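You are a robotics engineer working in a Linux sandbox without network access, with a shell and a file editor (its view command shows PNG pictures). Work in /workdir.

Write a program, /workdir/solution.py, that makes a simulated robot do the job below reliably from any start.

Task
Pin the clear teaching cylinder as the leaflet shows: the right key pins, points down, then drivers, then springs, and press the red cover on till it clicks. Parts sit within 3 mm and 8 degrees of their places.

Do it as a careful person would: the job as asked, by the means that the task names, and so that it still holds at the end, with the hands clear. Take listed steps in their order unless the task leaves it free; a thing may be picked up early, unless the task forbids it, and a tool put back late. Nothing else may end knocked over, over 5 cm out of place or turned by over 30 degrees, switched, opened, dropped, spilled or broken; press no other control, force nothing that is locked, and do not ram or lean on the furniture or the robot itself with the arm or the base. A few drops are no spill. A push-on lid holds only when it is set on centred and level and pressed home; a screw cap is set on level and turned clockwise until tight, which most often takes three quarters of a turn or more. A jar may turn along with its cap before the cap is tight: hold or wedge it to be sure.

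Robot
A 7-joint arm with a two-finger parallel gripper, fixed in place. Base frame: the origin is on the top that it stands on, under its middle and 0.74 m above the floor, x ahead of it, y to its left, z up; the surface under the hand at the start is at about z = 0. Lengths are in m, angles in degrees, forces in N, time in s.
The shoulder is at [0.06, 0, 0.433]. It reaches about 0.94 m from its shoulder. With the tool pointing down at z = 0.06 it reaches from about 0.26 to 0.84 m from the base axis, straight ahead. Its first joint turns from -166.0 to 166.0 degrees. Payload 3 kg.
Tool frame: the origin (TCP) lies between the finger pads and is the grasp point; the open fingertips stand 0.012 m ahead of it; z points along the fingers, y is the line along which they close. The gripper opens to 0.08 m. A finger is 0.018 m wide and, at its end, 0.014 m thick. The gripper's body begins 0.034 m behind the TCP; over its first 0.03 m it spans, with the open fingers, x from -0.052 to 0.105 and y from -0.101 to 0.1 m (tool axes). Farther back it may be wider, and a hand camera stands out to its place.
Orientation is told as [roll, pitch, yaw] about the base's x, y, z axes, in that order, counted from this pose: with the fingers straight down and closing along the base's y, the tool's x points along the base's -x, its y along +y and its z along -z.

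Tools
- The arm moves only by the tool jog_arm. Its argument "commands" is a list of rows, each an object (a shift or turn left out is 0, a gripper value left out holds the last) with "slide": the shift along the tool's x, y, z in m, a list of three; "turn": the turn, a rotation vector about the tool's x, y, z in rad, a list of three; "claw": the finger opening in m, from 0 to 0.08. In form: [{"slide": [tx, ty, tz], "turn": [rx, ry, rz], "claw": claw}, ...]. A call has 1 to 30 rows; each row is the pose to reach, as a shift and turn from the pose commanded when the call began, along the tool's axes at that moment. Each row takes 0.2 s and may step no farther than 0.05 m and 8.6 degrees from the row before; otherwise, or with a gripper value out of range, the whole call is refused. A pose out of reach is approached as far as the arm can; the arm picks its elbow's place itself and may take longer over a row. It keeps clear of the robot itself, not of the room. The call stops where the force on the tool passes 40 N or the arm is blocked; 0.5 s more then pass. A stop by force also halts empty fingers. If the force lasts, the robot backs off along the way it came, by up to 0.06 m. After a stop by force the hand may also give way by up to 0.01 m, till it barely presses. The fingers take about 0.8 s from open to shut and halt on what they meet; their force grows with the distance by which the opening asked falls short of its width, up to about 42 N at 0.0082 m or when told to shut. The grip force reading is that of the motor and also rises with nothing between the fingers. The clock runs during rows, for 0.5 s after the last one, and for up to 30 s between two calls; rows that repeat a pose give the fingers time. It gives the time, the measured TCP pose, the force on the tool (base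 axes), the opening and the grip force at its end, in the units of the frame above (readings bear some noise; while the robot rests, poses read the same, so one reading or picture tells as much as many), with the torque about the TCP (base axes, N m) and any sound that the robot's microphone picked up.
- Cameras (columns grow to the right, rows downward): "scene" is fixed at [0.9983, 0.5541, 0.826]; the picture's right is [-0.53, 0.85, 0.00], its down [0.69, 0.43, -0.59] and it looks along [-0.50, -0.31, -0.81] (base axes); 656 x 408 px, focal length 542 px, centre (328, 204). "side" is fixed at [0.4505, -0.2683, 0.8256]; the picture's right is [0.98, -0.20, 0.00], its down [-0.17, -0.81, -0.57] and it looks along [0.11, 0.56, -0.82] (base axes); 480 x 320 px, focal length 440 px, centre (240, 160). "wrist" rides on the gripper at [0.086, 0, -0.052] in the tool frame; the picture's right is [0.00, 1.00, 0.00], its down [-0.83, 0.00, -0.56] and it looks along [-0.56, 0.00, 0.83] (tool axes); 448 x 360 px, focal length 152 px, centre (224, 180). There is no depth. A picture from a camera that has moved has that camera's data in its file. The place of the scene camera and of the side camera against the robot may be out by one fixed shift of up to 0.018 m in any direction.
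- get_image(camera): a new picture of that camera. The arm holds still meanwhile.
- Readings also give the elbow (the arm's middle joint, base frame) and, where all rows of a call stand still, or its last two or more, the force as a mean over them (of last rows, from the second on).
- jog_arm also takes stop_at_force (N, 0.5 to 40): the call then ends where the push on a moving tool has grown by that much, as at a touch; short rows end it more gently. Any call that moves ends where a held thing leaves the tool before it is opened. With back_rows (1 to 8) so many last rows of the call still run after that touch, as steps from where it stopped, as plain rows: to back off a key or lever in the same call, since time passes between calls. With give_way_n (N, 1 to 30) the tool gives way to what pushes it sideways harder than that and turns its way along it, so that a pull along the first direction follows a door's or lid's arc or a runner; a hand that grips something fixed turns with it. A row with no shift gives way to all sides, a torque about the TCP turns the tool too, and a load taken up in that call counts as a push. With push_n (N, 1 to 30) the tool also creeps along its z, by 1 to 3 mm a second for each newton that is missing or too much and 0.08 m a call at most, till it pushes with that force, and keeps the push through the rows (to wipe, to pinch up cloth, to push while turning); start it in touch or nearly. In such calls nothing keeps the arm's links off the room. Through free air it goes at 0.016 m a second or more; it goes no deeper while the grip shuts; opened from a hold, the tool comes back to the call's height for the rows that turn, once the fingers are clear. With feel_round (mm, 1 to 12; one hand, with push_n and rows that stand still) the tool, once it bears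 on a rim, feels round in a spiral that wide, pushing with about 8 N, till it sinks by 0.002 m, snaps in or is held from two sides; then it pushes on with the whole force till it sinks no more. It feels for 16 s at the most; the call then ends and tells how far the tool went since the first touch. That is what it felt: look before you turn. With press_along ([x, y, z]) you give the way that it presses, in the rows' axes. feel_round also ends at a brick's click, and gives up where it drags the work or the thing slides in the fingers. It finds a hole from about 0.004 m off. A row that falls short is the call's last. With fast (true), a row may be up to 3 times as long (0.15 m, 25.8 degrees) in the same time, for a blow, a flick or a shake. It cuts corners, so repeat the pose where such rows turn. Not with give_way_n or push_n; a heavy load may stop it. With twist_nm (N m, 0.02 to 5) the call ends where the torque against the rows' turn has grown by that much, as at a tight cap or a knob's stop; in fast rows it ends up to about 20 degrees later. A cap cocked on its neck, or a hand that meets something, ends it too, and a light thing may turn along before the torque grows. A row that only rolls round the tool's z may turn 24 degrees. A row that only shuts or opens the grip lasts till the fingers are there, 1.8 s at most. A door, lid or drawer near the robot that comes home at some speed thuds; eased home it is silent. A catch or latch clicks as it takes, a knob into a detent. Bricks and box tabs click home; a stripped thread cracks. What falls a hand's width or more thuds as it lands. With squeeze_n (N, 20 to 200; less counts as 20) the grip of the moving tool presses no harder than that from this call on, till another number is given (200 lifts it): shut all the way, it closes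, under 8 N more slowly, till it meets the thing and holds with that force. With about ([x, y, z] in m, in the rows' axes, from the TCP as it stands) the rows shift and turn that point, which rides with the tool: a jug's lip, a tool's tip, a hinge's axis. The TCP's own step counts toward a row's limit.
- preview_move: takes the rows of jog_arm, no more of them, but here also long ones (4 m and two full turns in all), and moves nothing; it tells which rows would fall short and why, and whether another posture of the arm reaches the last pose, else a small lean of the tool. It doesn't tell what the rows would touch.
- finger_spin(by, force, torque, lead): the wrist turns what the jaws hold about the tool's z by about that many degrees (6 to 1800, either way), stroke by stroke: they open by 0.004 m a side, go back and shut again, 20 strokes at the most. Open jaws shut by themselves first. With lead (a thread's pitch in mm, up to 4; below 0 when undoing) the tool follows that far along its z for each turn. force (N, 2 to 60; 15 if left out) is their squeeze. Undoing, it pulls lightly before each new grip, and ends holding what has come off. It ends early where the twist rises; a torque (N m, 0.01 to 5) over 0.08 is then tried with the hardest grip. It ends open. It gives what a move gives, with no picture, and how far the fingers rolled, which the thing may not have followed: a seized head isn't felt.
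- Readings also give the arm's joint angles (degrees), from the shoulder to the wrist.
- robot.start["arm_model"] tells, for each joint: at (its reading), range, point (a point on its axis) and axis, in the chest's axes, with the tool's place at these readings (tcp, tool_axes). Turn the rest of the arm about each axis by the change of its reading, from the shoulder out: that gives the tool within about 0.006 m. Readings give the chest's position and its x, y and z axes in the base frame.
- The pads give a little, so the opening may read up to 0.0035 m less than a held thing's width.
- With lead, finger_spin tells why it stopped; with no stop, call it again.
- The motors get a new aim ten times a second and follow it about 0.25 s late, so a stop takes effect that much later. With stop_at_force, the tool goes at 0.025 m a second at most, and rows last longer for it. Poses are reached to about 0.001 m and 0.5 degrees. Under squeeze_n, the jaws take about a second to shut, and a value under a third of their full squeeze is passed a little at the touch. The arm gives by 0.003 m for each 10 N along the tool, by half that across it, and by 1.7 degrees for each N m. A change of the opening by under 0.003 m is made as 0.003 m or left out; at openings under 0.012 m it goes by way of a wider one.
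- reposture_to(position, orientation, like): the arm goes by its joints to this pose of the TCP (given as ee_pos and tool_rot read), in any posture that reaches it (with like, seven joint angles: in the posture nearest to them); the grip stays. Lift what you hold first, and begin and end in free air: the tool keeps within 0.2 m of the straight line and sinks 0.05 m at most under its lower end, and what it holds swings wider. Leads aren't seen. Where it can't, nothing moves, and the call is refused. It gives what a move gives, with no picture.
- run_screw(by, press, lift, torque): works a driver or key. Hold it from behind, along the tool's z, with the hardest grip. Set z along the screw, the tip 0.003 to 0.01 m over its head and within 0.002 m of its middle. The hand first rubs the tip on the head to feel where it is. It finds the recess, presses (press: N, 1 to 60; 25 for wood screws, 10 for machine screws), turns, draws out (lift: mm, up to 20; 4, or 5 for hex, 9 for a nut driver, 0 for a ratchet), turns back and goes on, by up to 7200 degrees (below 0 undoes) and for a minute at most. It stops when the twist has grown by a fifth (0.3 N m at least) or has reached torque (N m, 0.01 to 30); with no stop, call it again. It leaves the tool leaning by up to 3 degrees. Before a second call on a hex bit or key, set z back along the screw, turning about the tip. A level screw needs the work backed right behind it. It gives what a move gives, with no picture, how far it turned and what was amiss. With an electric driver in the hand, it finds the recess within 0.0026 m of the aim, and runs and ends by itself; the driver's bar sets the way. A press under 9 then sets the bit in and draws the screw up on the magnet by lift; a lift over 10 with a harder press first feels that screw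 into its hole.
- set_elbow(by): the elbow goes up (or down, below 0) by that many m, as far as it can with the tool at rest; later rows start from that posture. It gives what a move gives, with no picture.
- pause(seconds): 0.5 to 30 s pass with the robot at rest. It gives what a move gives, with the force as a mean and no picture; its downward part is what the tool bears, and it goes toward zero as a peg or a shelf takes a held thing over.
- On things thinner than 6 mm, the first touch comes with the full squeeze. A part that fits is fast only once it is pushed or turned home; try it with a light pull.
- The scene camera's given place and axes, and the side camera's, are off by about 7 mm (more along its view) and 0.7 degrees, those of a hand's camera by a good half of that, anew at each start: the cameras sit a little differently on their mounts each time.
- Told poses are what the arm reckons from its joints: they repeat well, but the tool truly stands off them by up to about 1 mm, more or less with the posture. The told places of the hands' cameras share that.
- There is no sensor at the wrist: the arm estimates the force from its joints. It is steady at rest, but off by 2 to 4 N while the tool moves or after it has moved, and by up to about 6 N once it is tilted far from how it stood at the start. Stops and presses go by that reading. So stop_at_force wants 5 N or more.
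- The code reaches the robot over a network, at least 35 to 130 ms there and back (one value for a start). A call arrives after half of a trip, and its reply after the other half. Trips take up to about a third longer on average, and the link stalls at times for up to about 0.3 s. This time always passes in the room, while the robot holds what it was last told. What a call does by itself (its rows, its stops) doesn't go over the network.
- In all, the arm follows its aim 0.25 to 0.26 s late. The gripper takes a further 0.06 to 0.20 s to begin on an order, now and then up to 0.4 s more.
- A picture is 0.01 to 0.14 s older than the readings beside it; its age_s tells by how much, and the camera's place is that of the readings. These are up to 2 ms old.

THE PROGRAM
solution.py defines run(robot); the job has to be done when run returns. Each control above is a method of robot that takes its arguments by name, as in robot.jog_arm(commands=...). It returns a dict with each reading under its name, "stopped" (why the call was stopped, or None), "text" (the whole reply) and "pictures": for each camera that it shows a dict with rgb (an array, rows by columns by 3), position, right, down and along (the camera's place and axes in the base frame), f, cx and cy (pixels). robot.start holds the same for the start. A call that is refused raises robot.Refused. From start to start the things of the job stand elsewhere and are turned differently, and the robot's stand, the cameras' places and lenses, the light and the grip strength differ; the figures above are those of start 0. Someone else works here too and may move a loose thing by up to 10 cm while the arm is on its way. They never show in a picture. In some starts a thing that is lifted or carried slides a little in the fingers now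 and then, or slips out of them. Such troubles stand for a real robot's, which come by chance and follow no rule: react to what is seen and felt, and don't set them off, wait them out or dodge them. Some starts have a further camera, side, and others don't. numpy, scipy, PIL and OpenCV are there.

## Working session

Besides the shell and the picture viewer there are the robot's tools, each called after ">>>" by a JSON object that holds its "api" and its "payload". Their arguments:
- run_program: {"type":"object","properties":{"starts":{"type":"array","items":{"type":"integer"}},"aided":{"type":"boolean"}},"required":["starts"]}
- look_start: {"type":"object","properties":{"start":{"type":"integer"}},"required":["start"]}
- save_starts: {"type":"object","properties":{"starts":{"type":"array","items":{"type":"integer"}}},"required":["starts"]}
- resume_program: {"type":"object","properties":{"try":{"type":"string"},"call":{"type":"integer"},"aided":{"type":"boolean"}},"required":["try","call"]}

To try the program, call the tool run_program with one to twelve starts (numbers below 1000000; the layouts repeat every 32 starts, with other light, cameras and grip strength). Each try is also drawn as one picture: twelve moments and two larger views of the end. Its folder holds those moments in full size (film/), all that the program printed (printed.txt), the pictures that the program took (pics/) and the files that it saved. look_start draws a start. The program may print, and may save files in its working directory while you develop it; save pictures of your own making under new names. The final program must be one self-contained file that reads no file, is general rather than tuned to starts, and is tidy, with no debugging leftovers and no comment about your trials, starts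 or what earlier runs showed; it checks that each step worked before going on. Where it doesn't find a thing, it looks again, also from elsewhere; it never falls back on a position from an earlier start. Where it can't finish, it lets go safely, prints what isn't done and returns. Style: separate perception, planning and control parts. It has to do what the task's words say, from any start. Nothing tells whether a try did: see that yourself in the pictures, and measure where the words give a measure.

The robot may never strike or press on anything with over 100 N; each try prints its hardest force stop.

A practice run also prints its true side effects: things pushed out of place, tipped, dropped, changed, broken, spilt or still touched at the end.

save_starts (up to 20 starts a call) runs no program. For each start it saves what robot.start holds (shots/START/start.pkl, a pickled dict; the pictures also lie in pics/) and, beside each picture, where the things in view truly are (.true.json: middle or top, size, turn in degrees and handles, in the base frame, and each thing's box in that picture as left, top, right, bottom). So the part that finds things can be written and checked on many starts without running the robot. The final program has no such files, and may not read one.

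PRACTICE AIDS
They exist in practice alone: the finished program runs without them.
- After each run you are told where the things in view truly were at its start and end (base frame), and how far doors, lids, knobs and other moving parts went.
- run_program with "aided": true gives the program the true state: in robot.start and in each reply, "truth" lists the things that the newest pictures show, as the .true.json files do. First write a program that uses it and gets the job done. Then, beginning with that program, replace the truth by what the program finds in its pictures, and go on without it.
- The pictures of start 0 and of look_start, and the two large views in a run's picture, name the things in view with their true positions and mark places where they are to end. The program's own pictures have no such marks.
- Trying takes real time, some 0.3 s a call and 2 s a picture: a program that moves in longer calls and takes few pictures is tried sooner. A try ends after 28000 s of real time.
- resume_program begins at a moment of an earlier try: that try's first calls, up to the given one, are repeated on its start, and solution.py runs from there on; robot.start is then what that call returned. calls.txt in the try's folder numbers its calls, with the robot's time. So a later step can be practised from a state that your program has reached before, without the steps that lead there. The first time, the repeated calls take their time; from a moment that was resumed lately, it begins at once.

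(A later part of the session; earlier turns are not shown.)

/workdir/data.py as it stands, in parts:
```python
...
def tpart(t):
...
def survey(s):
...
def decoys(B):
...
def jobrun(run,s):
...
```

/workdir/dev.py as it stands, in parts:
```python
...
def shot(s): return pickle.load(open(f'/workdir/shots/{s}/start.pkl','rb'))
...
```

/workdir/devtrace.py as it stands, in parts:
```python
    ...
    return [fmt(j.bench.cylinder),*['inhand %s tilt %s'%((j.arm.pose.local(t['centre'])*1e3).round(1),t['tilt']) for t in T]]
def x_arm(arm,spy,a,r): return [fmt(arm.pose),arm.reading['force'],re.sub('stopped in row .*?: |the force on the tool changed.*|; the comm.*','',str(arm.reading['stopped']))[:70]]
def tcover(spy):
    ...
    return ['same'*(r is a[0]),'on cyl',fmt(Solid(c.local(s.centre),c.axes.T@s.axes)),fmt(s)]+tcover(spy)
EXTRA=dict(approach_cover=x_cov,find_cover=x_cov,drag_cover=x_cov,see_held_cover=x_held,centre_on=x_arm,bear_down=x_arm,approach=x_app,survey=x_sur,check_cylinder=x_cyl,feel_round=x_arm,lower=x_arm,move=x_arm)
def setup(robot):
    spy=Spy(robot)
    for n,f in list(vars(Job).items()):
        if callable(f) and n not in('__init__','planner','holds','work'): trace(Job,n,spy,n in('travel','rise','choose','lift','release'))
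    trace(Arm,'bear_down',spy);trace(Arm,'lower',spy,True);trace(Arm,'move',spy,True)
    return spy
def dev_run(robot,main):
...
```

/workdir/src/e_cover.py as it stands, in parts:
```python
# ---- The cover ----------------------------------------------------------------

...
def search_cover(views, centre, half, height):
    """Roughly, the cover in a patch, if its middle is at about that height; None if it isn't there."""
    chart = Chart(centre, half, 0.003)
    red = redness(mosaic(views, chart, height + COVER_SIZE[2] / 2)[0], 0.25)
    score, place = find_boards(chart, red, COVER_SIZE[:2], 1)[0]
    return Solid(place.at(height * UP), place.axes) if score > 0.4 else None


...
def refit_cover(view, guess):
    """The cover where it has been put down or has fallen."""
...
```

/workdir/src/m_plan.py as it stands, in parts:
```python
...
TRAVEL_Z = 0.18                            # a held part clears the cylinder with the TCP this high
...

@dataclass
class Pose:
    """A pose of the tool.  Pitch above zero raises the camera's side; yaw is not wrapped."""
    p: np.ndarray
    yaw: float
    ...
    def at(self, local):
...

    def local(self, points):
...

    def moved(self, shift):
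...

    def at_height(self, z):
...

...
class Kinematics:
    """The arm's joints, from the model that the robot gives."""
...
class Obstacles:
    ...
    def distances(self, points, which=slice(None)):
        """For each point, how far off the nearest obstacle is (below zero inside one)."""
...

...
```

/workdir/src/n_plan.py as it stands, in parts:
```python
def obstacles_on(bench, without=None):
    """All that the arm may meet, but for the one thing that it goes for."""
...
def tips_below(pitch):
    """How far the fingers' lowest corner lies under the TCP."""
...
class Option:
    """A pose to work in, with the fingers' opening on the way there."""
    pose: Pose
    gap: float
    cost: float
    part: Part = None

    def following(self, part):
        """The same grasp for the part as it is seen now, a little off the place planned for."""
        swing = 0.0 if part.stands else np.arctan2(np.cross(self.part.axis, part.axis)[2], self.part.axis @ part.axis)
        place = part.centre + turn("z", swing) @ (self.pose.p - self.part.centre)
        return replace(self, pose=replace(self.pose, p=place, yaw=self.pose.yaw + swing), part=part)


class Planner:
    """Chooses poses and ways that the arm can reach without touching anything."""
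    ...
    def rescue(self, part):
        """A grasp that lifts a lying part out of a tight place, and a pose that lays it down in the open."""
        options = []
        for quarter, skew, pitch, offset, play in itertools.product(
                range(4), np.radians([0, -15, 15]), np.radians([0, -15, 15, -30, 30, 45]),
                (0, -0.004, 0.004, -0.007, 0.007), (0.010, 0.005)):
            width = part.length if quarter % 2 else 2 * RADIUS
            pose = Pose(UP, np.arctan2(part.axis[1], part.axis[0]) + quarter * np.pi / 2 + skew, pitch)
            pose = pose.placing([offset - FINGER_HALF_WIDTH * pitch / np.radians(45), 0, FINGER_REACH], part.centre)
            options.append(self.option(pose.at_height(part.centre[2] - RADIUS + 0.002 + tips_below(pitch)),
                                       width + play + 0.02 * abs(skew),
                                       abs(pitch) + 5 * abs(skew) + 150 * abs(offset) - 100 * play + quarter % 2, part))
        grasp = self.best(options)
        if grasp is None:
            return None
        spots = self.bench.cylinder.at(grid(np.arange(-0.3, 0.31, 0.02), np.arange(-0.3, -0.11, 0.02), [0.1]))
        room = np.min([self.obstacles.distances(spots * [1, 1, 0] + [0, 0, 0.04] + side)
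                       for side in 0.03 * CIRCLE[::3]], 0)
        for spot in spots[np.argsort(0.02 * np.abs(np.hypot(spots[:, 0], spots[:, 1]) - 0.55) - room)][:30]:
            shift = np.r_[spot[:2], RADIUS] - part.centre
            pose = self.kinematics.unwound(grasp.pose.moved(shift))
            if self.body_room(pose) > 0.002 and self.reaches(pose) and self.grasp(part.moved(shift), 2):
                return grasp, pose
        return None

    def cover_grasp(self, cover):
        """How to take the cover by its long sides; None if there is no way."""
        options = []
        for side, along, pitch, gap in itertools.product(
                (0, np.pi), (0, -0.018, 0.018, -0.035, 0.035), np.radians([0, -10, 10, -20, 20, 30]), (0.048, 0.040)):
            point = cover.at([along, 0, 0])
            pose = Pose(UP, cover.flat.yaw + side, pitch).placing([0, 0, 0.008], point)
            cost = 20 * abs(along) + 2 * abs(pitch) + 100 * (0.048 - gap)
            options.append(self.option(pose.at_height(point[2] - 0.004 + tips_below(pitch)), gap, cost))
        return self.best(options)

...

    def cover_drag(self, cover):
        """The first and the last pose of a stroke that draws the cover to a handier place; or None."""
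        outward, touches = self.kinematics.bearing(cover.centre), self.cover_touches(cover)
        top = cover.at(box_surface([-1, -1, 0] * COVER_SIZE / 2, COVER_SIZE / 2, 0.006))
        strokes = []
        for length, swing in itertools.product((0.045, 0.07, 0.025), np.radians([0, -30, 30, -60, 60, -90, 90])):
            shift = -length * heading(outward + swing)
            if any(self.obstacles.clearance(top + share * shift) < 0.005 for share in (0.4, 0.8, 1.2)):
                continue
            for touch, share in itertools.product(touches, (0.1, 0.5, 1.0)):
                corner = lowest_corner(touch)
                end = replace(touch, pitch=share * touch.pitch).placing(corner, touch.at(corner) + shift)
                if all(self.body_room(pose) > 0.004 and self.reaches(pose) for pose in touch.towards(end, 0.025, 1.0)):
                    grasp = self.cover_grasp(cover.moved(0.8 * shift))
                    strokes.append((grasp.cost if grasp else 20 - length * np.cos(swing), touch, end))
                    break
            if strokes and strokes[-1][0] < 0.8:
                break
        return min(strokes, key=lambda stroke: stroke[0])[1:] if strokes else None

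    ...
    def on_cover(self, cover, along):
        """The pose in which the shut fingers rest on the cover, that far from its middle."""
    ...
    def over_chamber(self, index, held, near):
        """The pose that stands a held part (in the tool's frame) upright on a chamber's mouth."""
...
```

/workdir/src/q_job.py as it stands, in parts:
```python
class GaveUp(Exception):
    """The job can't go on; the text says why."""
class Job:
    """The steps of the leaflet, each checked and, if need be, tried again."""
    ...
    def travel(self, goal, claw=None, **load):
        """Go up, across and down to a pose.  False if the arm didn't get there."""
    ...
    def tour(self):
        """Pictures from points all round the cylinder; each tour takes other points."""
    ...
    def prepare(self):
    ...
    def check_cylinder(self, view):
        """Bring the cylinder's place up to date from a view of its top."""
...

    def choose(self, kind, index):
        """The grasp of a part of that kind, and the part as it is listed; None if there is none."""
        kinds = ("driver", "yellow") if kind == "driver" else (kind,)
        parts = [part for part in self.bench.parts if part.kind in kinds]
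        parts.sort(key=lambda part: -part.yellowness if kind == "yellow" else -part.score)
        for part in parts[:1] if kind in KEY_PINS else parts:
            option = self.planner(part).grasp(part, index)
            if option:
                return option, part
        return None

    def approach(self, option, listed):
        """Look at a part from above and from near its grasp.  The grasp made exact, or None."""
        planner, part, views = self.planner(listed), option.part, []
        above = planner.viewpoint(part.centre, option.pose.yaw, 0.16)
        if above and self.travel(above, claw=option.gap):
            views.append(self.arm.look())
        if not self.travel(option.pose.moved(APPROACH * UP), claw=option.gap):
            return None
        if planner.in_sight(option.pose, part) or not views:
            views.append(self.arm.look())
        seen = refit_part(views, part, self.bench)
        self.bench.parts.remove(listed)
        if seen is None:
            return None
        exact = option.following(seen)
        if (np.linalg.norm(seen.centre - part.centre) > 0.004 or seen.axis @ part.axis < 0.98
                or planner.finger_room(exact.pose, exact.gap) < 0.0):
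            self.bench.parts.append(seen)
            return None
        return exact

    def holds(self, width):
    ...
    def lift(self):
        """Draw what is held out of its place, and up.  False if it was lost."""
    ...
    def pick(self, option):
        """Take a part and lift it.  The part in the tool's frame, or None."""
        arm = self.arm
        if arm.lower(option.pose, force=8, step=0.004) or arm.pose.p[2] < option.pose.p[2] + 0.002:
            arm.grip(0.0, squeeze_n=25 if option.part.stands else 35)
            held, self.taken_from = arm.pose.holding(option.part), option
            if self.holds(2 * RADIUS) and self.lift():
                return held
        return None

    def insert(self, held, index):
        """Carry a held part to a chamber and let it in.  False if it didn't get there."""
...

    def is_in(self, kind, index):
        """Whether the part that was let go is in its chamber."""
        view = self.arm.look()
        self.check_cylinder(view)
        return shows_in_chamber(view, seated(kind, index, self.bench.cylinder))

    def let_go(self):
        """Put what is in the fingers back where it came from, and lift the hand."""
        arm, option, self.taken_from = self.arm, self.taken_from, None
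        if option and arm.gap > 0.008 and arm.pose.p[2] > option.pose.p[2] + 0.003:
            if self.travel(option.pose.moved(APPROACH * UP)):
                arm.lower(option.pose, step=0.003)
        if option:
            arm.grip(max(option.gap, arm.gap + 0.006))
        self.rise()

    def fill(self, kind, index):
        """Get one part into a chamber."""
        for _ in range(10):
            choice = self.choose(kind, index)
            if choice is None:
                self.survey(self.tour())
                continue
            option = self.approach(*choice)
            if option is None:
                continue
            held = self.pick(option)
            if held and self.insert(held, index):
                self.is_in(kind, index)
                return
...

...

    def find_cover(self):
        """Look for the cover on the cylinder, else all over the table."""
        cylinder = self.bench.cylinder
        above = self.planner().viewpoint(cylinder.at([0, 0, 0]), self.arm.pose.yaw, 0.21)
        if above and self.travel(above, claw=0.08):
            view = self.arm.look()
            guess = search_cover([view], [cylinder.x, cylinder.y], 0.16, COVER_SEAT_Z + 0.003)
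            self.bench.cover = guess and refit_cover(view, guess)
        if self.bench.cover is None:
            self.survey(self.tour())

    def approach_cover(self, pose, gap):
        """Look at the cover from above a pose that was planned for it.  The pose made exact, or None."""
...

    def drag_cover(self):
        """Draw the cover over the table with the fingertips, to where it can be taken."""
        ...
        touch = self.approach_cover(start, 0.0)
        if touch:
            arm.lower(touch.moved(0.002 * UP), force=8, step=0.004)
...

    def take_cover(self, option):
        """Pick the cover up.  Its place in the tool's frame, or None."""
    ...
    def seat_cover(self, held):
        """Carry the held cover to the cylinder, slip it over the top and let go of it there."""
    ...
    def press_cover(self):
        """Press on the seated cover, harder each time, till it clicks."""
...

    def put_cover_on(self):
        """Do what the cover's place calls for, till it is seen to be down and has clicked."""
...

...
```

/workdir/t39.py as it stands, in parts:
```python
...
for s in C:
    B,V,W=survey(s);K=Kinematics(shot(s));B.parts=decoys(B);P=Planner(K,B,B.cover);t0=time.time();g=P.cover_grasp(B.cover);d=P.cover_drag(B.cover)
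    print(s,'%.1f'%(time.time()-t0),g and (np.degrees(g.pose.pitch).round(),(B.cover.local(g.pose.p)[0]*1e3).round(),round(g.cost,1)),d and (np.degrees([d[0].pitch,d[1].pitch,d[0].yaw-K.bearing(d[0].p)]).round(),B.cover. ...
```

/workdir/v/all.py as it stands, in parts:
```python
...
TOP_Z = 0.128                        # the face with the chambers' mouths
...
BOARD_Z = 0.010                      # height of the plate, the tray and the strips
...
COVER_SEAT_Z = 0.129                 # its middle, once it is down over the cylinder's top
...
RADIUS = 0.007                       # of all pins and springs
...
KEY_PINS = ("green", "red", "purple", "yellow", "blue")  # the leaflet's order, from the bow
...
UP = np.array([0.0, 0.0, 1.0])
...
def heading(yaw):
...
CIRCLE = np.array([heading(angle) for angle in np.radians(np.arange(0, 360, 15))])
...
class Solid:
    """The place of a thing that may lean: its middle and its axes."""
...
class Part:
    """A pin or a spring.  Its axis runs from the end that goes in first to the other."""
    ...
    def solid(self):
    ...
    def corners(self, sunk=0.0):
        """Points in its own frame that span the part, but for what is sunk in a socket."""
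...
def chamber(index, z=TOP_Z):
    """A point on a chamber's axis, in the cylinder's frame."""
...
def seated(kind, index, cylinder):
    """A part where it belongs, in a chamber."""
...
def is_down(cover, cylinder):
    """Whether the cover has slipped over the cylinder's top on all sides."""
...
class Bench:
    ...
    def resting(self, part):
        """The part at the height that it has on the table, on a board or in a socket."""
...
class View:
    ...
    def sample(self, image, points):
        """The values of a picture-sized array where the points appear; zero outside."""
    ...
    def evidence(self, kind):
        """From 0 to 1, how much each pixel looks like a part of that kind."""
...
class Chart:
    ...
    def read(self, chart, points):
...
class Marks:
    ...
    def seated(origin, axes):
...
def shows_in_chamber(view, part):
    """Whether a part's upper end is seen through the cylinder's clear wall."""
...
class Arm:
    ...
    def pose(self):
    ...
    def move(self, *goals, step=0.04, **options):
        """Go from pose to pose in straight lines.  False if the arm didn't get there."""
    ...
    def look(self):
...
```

```bash
cd /workdir && cat > ed.py <<'E'
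def sub(f,a,b,n=1):
    f='/workdir/src/'+f if '/' not in f else f
    s=open(f).read();assert s.count(a)>=1,(f,a);open(f,'w').write(s.replace(a,b,n))
def cut(f,a,b,new):
    f='/workdir/src/'+f if '/' not in f else f
    s=open(f).read();i=s.index(a);j=s.index(b,i) if b else len(s);open(f,'w').write(s[:i]+new+s[j:])
E
python3 - <<'E'
from ed import *
sub('e_cover.py','score > 0.4 else','score > 0.3 else')
sub('n_plan.py','(0, -0.018, 0.018, -0.035, 0.035), np.radians([0, -10, 10, -20, 20, 30]), (0.048, 0.040)):','(0, -0.012, 0.012, -0.035, 0.035), np.radians([0, -10, 10, -20, 20, 30]), (0.048, 0.040)):')
sub('n_plan.py','cost = 20 * abs(along) + 2 * abs(pitch) + 100 * (0.048 - gap)','cost = 40 * abs(along) + 2 * abs(pitch) + 3 * pitch ** 2 + 40 * (0.048 - gap)')
sub('n_plan.py','''    def cover_drag(self, cover):
        """The first and the last pose of a stroke that draws the cover to a handier place; or None."""
''','''    def cover_drag(self, cover, grasp):
        """The first and the last pose of a stroke after which the cover has a better grasp; or None."""
        if grasp and grasp.cost < HANDY:
            return None
        to_beat = grasp.cost - 0.3 if grasp else np.inf
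''')
sub('n_plan.py','''                    grasp = self.cover_grasp(cover.moved(0.8 * shift))
                    strokes.append((grasp.cost if grasp else 20 - length * np.cos(swing), touch, end))
                    break
            if strokes and strokes[-1][0] < 0.8:
                break
        return min(strokes, key=lambda stroke: stroke[0])[1:] if strokes else None''','''                    after = self.cover_grasp(cover.moved(0.8 * shift))
                    cost = after.cost if after else 20 - length * np.cos(swing)
                    if cost < to_beat:
                        to_beat, stroke = cost, (touch, end)
                    break
            if to_beat < HANDY and stroke:
                break
        return stroke''')
sub('n_plan.py','        strokes = []\n','        stroke = None\n')
sub('m_plan.py','''

@dataclass
class Pose''','''HANDY = 0.9                                # a grasp of the cover that costs less is near its middle and upright


@dataclass
class Pose''')
sub('n_plan.py','''    part: Part = None
''','''    part: Part = None
    width: float = 2 * RADIUS  # of what comes between the fingers
''')
sub('n_plan.py','''            options.append(self.option(pose.at_height(part.centre[2] - RADIUS + 0.002 + tips_below(pitch)),
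                                       width + play + 0.02 * abs(skew),
                                       abs(pitch) + 5 * abs(skew) + 150 * abs(offset) - 100 * play + quarter % 2, part))''','''            pose = pose.at_height(part.centre[2] - RADIUS + 0.002 + tips_below(pitch))
            cost = abs(pitch) + 5 * abs(skew) + 150 * abs(offset) - 100 * play + quarter % 2
            options.append(replace(self.option(pose, width + play + 0.02 * abs(skew), cost, part), width=width))''')
cut('q_job.py','    def choose(','    def approach(','''    def candidates(self, kind):
        """The listed parts that may be of that kind, the likeliest first."""
        kinds = ("driver", "yellow") if kind == "driver" else (kind,)
        parts = [part for part in self.bench.parts if part.kind in kinds]
        parts.sort(key=lambda part: -part.yellowness if kind == "yellow" else -part.score)
        return parts[:1] if kind in KEY_PINS else parts

    def choose(self, kind, index):
        """The grasp of a part of that kind, and the part as it is listed; None if there is none."""
        for part in self.candidates(kind):
            option = self.planner(part).grasp(part, index)
            if option:
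                return option, part
        return None

''')
sub('q_job.py','if self.holds(2 * RADIUS) and self.lift():','if self.holds(option.width) and self.lift():')
cut('q_job.py','    def is_in(','    def let_go','''    def is_in(self, kind, index):
        """Whether a part is seen in its chamber, from where the hand is or else from the front."""
        for attempt in range(2):
            front = attempt and self.planner().over_chamber(index, Part(kind, 0.01 * UP, -UP), self.arm.pose)
            if not attempt or (front and self.travel(front.at_height(TRAVEL_Z - 0.02), claw=0.03)):
                view = self.arm.look()
                self.check_cylinder(view)
                if shows_in_chamber(view, seated(kind, index, self.bench.cylinder)):
                    return True
        return False

''')
cut('q_job.py','    def fill(','    # ---- The cover','''    def free_up(self, kind):
        """Lay a part that lies in too tight a place down in the open."""
        for part in self.candidates(kind):
            plan = None if part.stands else self.planner(part).rescue(part)
            if plan:
                option = self.approach(plan[0], part)
                if option and self.pick(option):
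                    self.taken_from = replace(option, pose=plan[1])
                self.let_go()
                return

    def all_on_table(self, kind):
        """Whether as many parts of a kind are in sight as are still to go in."""
        sure = [part for part in self.candidates(kind) if kind != "spring" or part.score > 0.3]
        return len(sure) >= sum(step[0] == kind for step in self.steps)

    def fill(self, kind, index):
        """Get one part into a chamber."""
        for _ in range(12):
            choice = self.choose(kind, index)
            if choice is None:
                self.free_up(kind)
                self.survey(self.tour())
                continue
            option = self.approach(*choice)
            if option is None:
                continue
            held = self.pick(option)
            let_in = bool(held) and self.insert(held, index)
            if let_in and self.is_in(kind, index):
                return
            self.let_go()
            self.survey(self.tour())
            if held and not self.all_on_table(kind) and (let_in or self.is_in(kind, index)):
                return
        raise GaveUp(f"no {kind} could be put into chamber {index + 1}")

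''')
cut('q_job.py','    def find_cover','    def approach_cover','''    def find_cover(self):
        """Look for the cover on the cylinder, else all over the table."""
        cylinder = self.bench.cylinder
        seat = Solid(cylinder.at([0, 0, COVER_SEAT_Z]), cylinder.axes)
        if self.travel(self.planner().on_cover(seat, 0.0).at_height(0.20), claw=0.08):
            view = self.arm.look()
            guess = refit_cover(view, seat) or search_cover([view], seat.centre, 0.16, COVER_SEAT_Z + 0.004)
            self.bench.cover = guess and refit_cover(view, guess)
        if self.bench.cover is None:
            self.survey(self.tour())

''')
cut('q_job.py','    def drag_cover','        if touch:','''    def drag_cover(self, start, end):
        """Draw the cover over the table with the fingertips, to where it can be taken."""
        arm, touch = self.arm, self.approach_cover(start, 0.0)
''')
cut('q_job.py','    def put_cover_on',None,'''    def move_cover(self, may_drag):
        """Take the cover to the cylinder or, where it is awkward to take, a bit nearer."""
        cover = self.bench.cover
        planner = self.planner(cover)
        grasp = planner.cover_grasp(cover)
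        stroke = planner.cover_drag(cover, grasp) if may_drag or not grasp else None
        if stroke:
            self.drag_cover(*stroke)
        elif grasp:
            held = self.take_cover(grasp)
            if held:
                self.seat_cover(held)
        else:
            self.bench.cover = None
        self.let_go()

    def put_cover_on(self):
        """Do what the cover's place calls for, till it has clicked and is seen to be on."""
        self.arm.has_clicked, presses = False, 0
        for attempt in range(20):
            cover, cylinder = self.bench.cover, self.bench.cylinder
            if cover is None:
                self.find_cover()
            elif self.arm.has_clicked and cover.centre[2] > TOP_Z - 0.01:
                return
            elif not is_down(cover, cylinder):
                self.arm.has_clicked = False
                self.move_cover(may_drag=attempt < 5 and cover.centre[2] < BOARD_Z)
            elif presses < 2:
                presses += 1
                self.press_cover()
            else:
                raise GaveUp("the cover is on but did not click")
        raise GaveUp("the cover could not be put on")

    def work(self):
        self.prepare()
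        while self.steps:
            self.fill(*self.steps[0])
            del self.steps[0]
        self.put_cover_on()

    def stand_clear(self):
        self.let_go()
        self.arm.move(self.arm.pose.at_height(max(0.25, self.arm.pose.p[2])))


def run(robot):
    job = Job(robot)
    try:
        job.work()
        print("Done: the key pins, drivers and springs are in, and the cover has clicked.")
    except (GaveUp, robot.Refused) as reason:
        left = [f"{kind} in chamber {index + 1}" for kind, index in job.steps] + ["the cover"]
        print(f"Stopped: {reason}. Not done: {', '.join(left)}.")
    finally:
        job.stand_clear()
''')
sub('./devtrace.py',"'holds','work')","'holds','work','candidates')")
sub('./devtrace.py',"def x_arm(","def x_in(j,spy,a,r): return ['%.2f'%SEEN[-1]]\nSEEN=[0]\ndef shows_in_chamber(view,part,f=shows_in_chamber):\n    SEEN.append(view.sample(view.evidence(part.kind),part.head+np.r_[0.002*CIRCLE[::4],0.004*CIRCLE[::2]]).mean());return f(view,part)\ndef x_arm(")
sub('./devtrace.py',"EXTRA=dict(","EXTRA=dict(is_in=x_in,")
E
cat > body.py <<'E'
main=run
def run(robot): dev_run(robot,main)
E
sed -i 's/P.cover_drag(B.cover)/P.cover_drag(B.cover,g)/' t39.py; python3 t39.py | sed 's/np.float64//g;s/array//g'
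cat > t47.py <<'E'
from data import *
import time
B,L,m=jobrun('012',1);K=Kinematics(shot(1));T=[p for p in L if p['truth'] and 189<p['call']<225];P={}
for p in T:
    for t in p['truth']:
        if t['centre'][2]<.04 and 'cover' not in t['name']: P[t['name'],round(t['centre'][0],2),round(t['centre'][1],2)]=tpart(t)
B.parts=list(P.values())+decoys(B);part=[p for p in B.parts if not p.stands][0];print(part)
t0=time.time();r=Planner(K,B,part).rescue(part);print(r,time.time()-t0)
# random drops
rng=np.random.default_rng(0);from collections import Counter;N=Counter();bad=[]
for s in (1,10,13,16,21,38):
    B,V,W=survey(s);K=Kinematics(shot(s));base=[p for p in B.parts if rng.random()<.6]+decoys(B);B.parts=base;O=obstacles_on(B)
    for k in range(25):
        p=B.resting(Part('driver',B.cylinder.at([rng.uniform(-.2,.2),rng.uniform(-.17,.1),0]),heading(rng.uniform(0,6.3))))
        if O.distances(p.solid.at(p.corners())+.0005*UP).min()<0: continue
        B.parts=base+[p];Pl=Planner(K,B,p);r='direct' if Pl.grasp(p,2) else 'rescue' if Pl.rescue(p) else 'none';N[r]+=1
        if r=='none': bad.append((s,(B.cylinder.local(p.centre)*1e3).round().tolist(),round(np.degrees(np.arctan2(*(p.axis@B.cylinder.axes)[1::-1])))))
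print(N,bad)
E
python3 t47.py;./build.sh
```

```text
Part(kind='driver', centre=array([ 0.413, -0.223,  0.007]), axis=array([0.4067, 0.9135, 0.    ]), score=1.0, yellowness=0.0)
None 0.4706416130065918
Counter({'direct': 44, 'rescue': 41, 'none': 18}) [(1, [46.0, -66.0, 7.0], 0), (1, [-6.0, 70.0, 7.0], -23), (10, [-184.0, 28.0, 7.0], 177), (10, [-37.0, 76.0, 7.0], -30), (13, [-125.0, 12.0, 7.0], -20), (13, [106.0, 77.0, 7.0], -44), (13, [-163.0, -14.0, 7.0], -19), (13, [-7.0, 50.0, 17.0], 128), (13, [-71.0, 45.0, 17.0], -9), (16, [13.0, 50.0, 17.0], -45), (16, [-42.0, 98.0, 7.0], -71), (21, [-13.0, 52.0, 17.0], -159), (21, [-131.0, -12.0, 7.0], -59), (21, [-132.0, -14.0, 7.0], 148), (21, [69.0, 35.0, 17.0], -5), (21, [8.0, -45.0, 17.0], 58), (38, [-170.0, -21.0, 17.0], 69), (38, [-24.0, 39.0, 17.0], -179)]Traceback (most recent call last):
  File "/workdir/t39.py", line 5, in <module>
    print(s,'%.1f'%(time.time()-t0),g and (np.degrees(g.pose.pitch).round(),(B.cover.local(g.pose.p)[0]*1e3).round(),round(g.cost,1)),d and (np.degrees([d[0].pitch,d[1].pitch,d[0].yaw-K.bearing(d[0].p)]).round(),B.cover.local(d[0].at(lowest_corner(d[0]))).round(3),(d[1].p-d[0].p).round(3)))
                                                                             ^^^^^^^^^^^^^
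AttributeError: 'Solid' object has no attribute 'local'
```

```bash
cd /workdir && ls && wc -l src/* && cat build.sh && cat body.py && cat src/a_head.py
```

```text
__pycache__
body.py
body_a1.py
body_a2.py
body_c.py
body_n.py
body_s.py
build.sh
data.py
dev.py
devlog.py
devtrace.py
ed.py
geo.py
kin.py
lib0.py
mont.py
pics
rep.py
runs
sh.py
shots
solution.py
src
start0
t1.py
t10.py
t11.py
t12.py
t13.py
t2.py
t20.py
t21.py
t22.py
t23.py
t24.py
t25.py
t26.py
t27.py
t28.py
t29.py
t3.py
t30.py
t31.py
t32.py
t33.py
t34.py
t35.py
t36.py
t37.py
t38.py
t39.py
t4.py
t40.py
t41.py
t42.py
t43.py
t44.py
t45.py
t46.py
t47.py
t5.py
t6.py
t7.py
t8.py
t9.py
t_cal.py
t_cal2.py
tab.py
tw.py
up.py
v
  221 src/a_head.py
  218 src/b_view.py
  117 src/c_cyl.py
   92 src/d_fix.py
   75 src/e_cover.py
  164 src/f_parts.py
  191 src/m_plan.py
  266 src/n_plan.py
   80 src/p_arm.py
  402 src/q_job.py
 1826 total
#!/bin/bash
cd /workdir; cat src/*.py > v/clean.py
if [ "$1" = clean ]; then cp v/clean.py solution.py; else cat v/clean.py devlog.py devtrace.py ${1:-body.py} > solution.py; fi
python3 -m py_compile solution.py
main=run
def run(robot): dev_run(robot,main)
"""Pin a clear teaching cylinder: key pins, drivers, springs, then the cover.

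The file has four parts: the shapes of the things, perception, planning and
control.  Lengths are in metres, angles in radians unless a name says otherwise.
"""
import itertools
import re
from dataclasses import dataclass, field, replace
from functools import cached_property

import cv2
import numpy as np
from scipy import ndimage
from scipy.optimize import least_squares, minimize
from scipy.spatial.transform import Rotation

# =============================================================================
# Shapes of the things
# =============================================================================

# The cylinder's frame: x runs from the key's bow along the row of chambers.
TOP_Z = 0.128                        # the face with the chambers' mouths
SHEAR_Z = 0.081                      # where the right key pins end
PITCH = 0.021
OUTLINE = np.array([0.1225, 0.025])  # the white line round that face
RING_RADIUS = 0.0093                 # the brass ring round each mouth
PLATE_SIZE, PLATE_X = np.array([0.194, 0.109]), -0.012
BOW_CENTRE, BOW_RADIUS = np.array([-0.099, 0.0, 0.049]), 0.033
BARREL_CENTRE, BARREL_LENGTH, BARREL_RADIUS = np.array([0.0, 0.0, 0.050]), 0.134, 0.039
BOARD_Z = 0.010                      # height of the plate, the tray and the strips

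TRAY_SIZE = np.array([0.180, 0.102])
STRIP_SIZE = np.array([0.211, 0.044])
SOCKET_Z = 0.004                     # floor of the sockets in the tray and the strips
COVER_SIZE = np.array([0.131, 0.033, 0.016])
COVER_CORNERS = np.array(list(itertools.product((-1, 1), repeat=3))) * COVER_SIZE / 2
COVER_SEAT_Z = 0.129                 # its middle, once it is down over the cylinder's top
LEAFLET_SIZE, LEAFLET_LEAN = np.array([0.420, 0.297]), np.radians(30)

RADIUS = 0.007                       # of all pins and springs
POINT_LENGTH, POINT_RADIUS = 0.004, 0.003
LENGTH = {"orange": 0.019, "red": 0.022, "yellow": 0.025, "green": 0.028, "blue": 0.031,
          "purple": 0.034, "pink": 0.037, "driver": 0.022, "spring": 0.024}
KEY_PINS = ("green", "red", "purple", "yellow", "blue")  # the leaflet's order, from the bow

HUE = {"red": -3, "orange": 22, "driver": 40, "yellow": 50, "green": 146,  # degrees
       "blue": -141, "purple": -86, "pink": -25}

UP = np.array([0.0, 0.0, 1.0])


def unit(v):
    return v / np.linalg.norm(v, axis=-1, keepdims=True)


def turn(axis, angle):
    """Rotation matrix about a named axis."""
    return Rotation.from_euler(axis, angle).as_matrix()


def heading(yaw):
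    return np.array([np.cos(yaw), np.sin(yaw), 0.0])


def wrap(angle, period=2 * np.pi):
    return (angle + period / 2) % period - period / 2


def grid(*axes):
    return np.array(list(itertools.product(*axes)), float)


CIRCLE = np.array([heading(angle) for angle in np.radians(np.arange(0, 360, 15))])


@dataclass
class Flat:
    """The place of a thing that rests level."""
    x: float
    y: float
    yaw: float

    @property
    def axes(self):
        return turn("z", self.yaw)

    def at(self, local):
        """Base frame places of points given in the thing's frame."""
        return np.asarray(local, float) @ self.axes.T + [self.x, self.y, 0.0]

    def local(self, points):
        return (np.asarray(points, float) - [self.x, self.y, 0.0]) @ self.axes

    def covers(self, point, size):
        return bool((np.abs(self.local(point)[:2]) < size[:2] / 2).all())

    def reversed(self):
        return Flat(self.x, self.y, wrap(self.yaw + np.pi))


@dataclass
class Solid:
    """The place of a thing that may lean: its middle and its axes."""
    centre: np.ndarray
    axes: np.ndarray

    def at(self, local):
        return np.asarray(local) @ self.axes.T + self.centre

    def changed(self, change):
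        """Shifted along and turned about its own axes."""
        return Solid(self.at(change[:3]), self.axes @ Rotation.from_rotvec(change[3:6]).as_matrix())

    def moved(self, shift):
        return Solid(self.centre + shift, self.axes)

    @property
    def flat(self):
        return Flat(*self.centre[:2], np.arctan2(self.axes[1, 0], self.axes[0, 0]))


@dataclass(eq=False)
class Part:
    """A pin or a spring.  Its axis runs from the end that goes in first to the other."""
    kind: str
    centre: np.ndarray
    axis: np.ndarray = field(default_factory=UP.copy)
    score: float = 0.0  # how well it fits the pictures
    yellowness: float = 0.0

    @property
    def length(self):
        return LENGTH[self.kind]

    @property
    def stands(self):
        return self.axis[2] > 0.9

    @property
    def foot(self):
        return self.centre - self.axis * self.length / 2

    @property
    def head(self):
        return self.centre + self.axis * self.length / 2

    @property
    def axes(self):
        across = unit(np.cross(UP, self.axis) + [0, 1e-9, 0])
        return np.c_[np.cross(across, self.axis), across, self.axis]

    @property
    def solid(self):
        return Solid(self.centre, self.axes)

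    def corners(self, sunk=0.0):
        """Points in its own frame that span the part, but for what is sunk in a socket."""
        half = self.length / 2
        rings = [(RADIUS - 0.0008, half), (RADIUS, half - 0.0008)]
        if sunk or self.kind in ("driver", "spring"):
            rings += [(RADIUS, max(sunk, 0.0008) - half), (RADIUS - 0.0008, sunk - half)]
        else:
            rings += [(RADIUS, POINT_LENGTH - half), (POINT_RADIUS, -half)]
        return np.concatenate([radius * CIRCLE + z * UP for radius, z in rings])

    def covers(self, point):
        """Whether a point lies so near, seen from above, that no other part can be there."""
        along = np.clip((point - self.centre) @ self.axis, -self.length / 2, self.length / 2)
        return np.linalg.norm((self.centre + along * self.axis - point)[:2]) < 1.6 * RADIUS

    def moved(self, shift):
        return replace(self, centre=self.centre + shift)


def chamber(index, z=TOP_Z):
    """A point on a chamber's axis, in the cylinder's frame."""
    return np.array([(index - 2) * PITCH, 0.0, z])


def seated(kind, index, cylinder):
    """A part where it belongs, in a chamber."""
    head = SHEAR_Z + {"driver": LENGTH["driver"], "spring": LENGTH["driver"] + LENGTH["spring"]}.get(kind, 0.0)
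    return Part(kind, cylinder.at(chamber(index, head - LENGTH[kind] / 2)))


def is_down(cover, cylinder):
    """Whether the cover has slipped over the cylinder's top on all sides."""
    rim = cylinder.local(cover.at(COVER_CORNERS[::2]))
    return np.abs(rim[:, :2].mean(0)).max() < 0.007 and TOP_Z - 0.012 < rim[:, 2].max() < TOP_Z - 0.002


@dataclass
class Bench:
    """What is known of the things on the table."""
    cylinder: Flat
    leaflet: Flat = None
    trays: list = field(default_factory=list)
    strips: list = field(default_factory=list)
    cover: Solid = None
    parts: list = field(default_factory=list)

    @property
    def dark_boards(self):
        """(place, size) of the cylinder's plate and the tray."""
        plate = Flat(*self.cylinder.at([PLATE_X, 0, 0])[:2], self.cylinder.yaw)
        return [(plate, PLATE_SIZE)] + [(tray, TRAY_SIZE) for tray in self.trays]

    @property
    def boards(self):
        return self.dark_boards + [(strip, STRIP_SIZE) for strip in self.strips]

    def resting(self, part):
        """The part at the height that it has on the table, on a board or in a socket."""
        floor = 0.0
        for index, (place, size) in enumerate(self.boards):
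            if place.covers(part.centre, size):
                floor = SOCKET_Z if part.stands and index else BOARD_Z
        height = floor + (part.length / 2 if part.stands else RADIUS)
        return part.moved((height - part.centre[2]) * UP)
```

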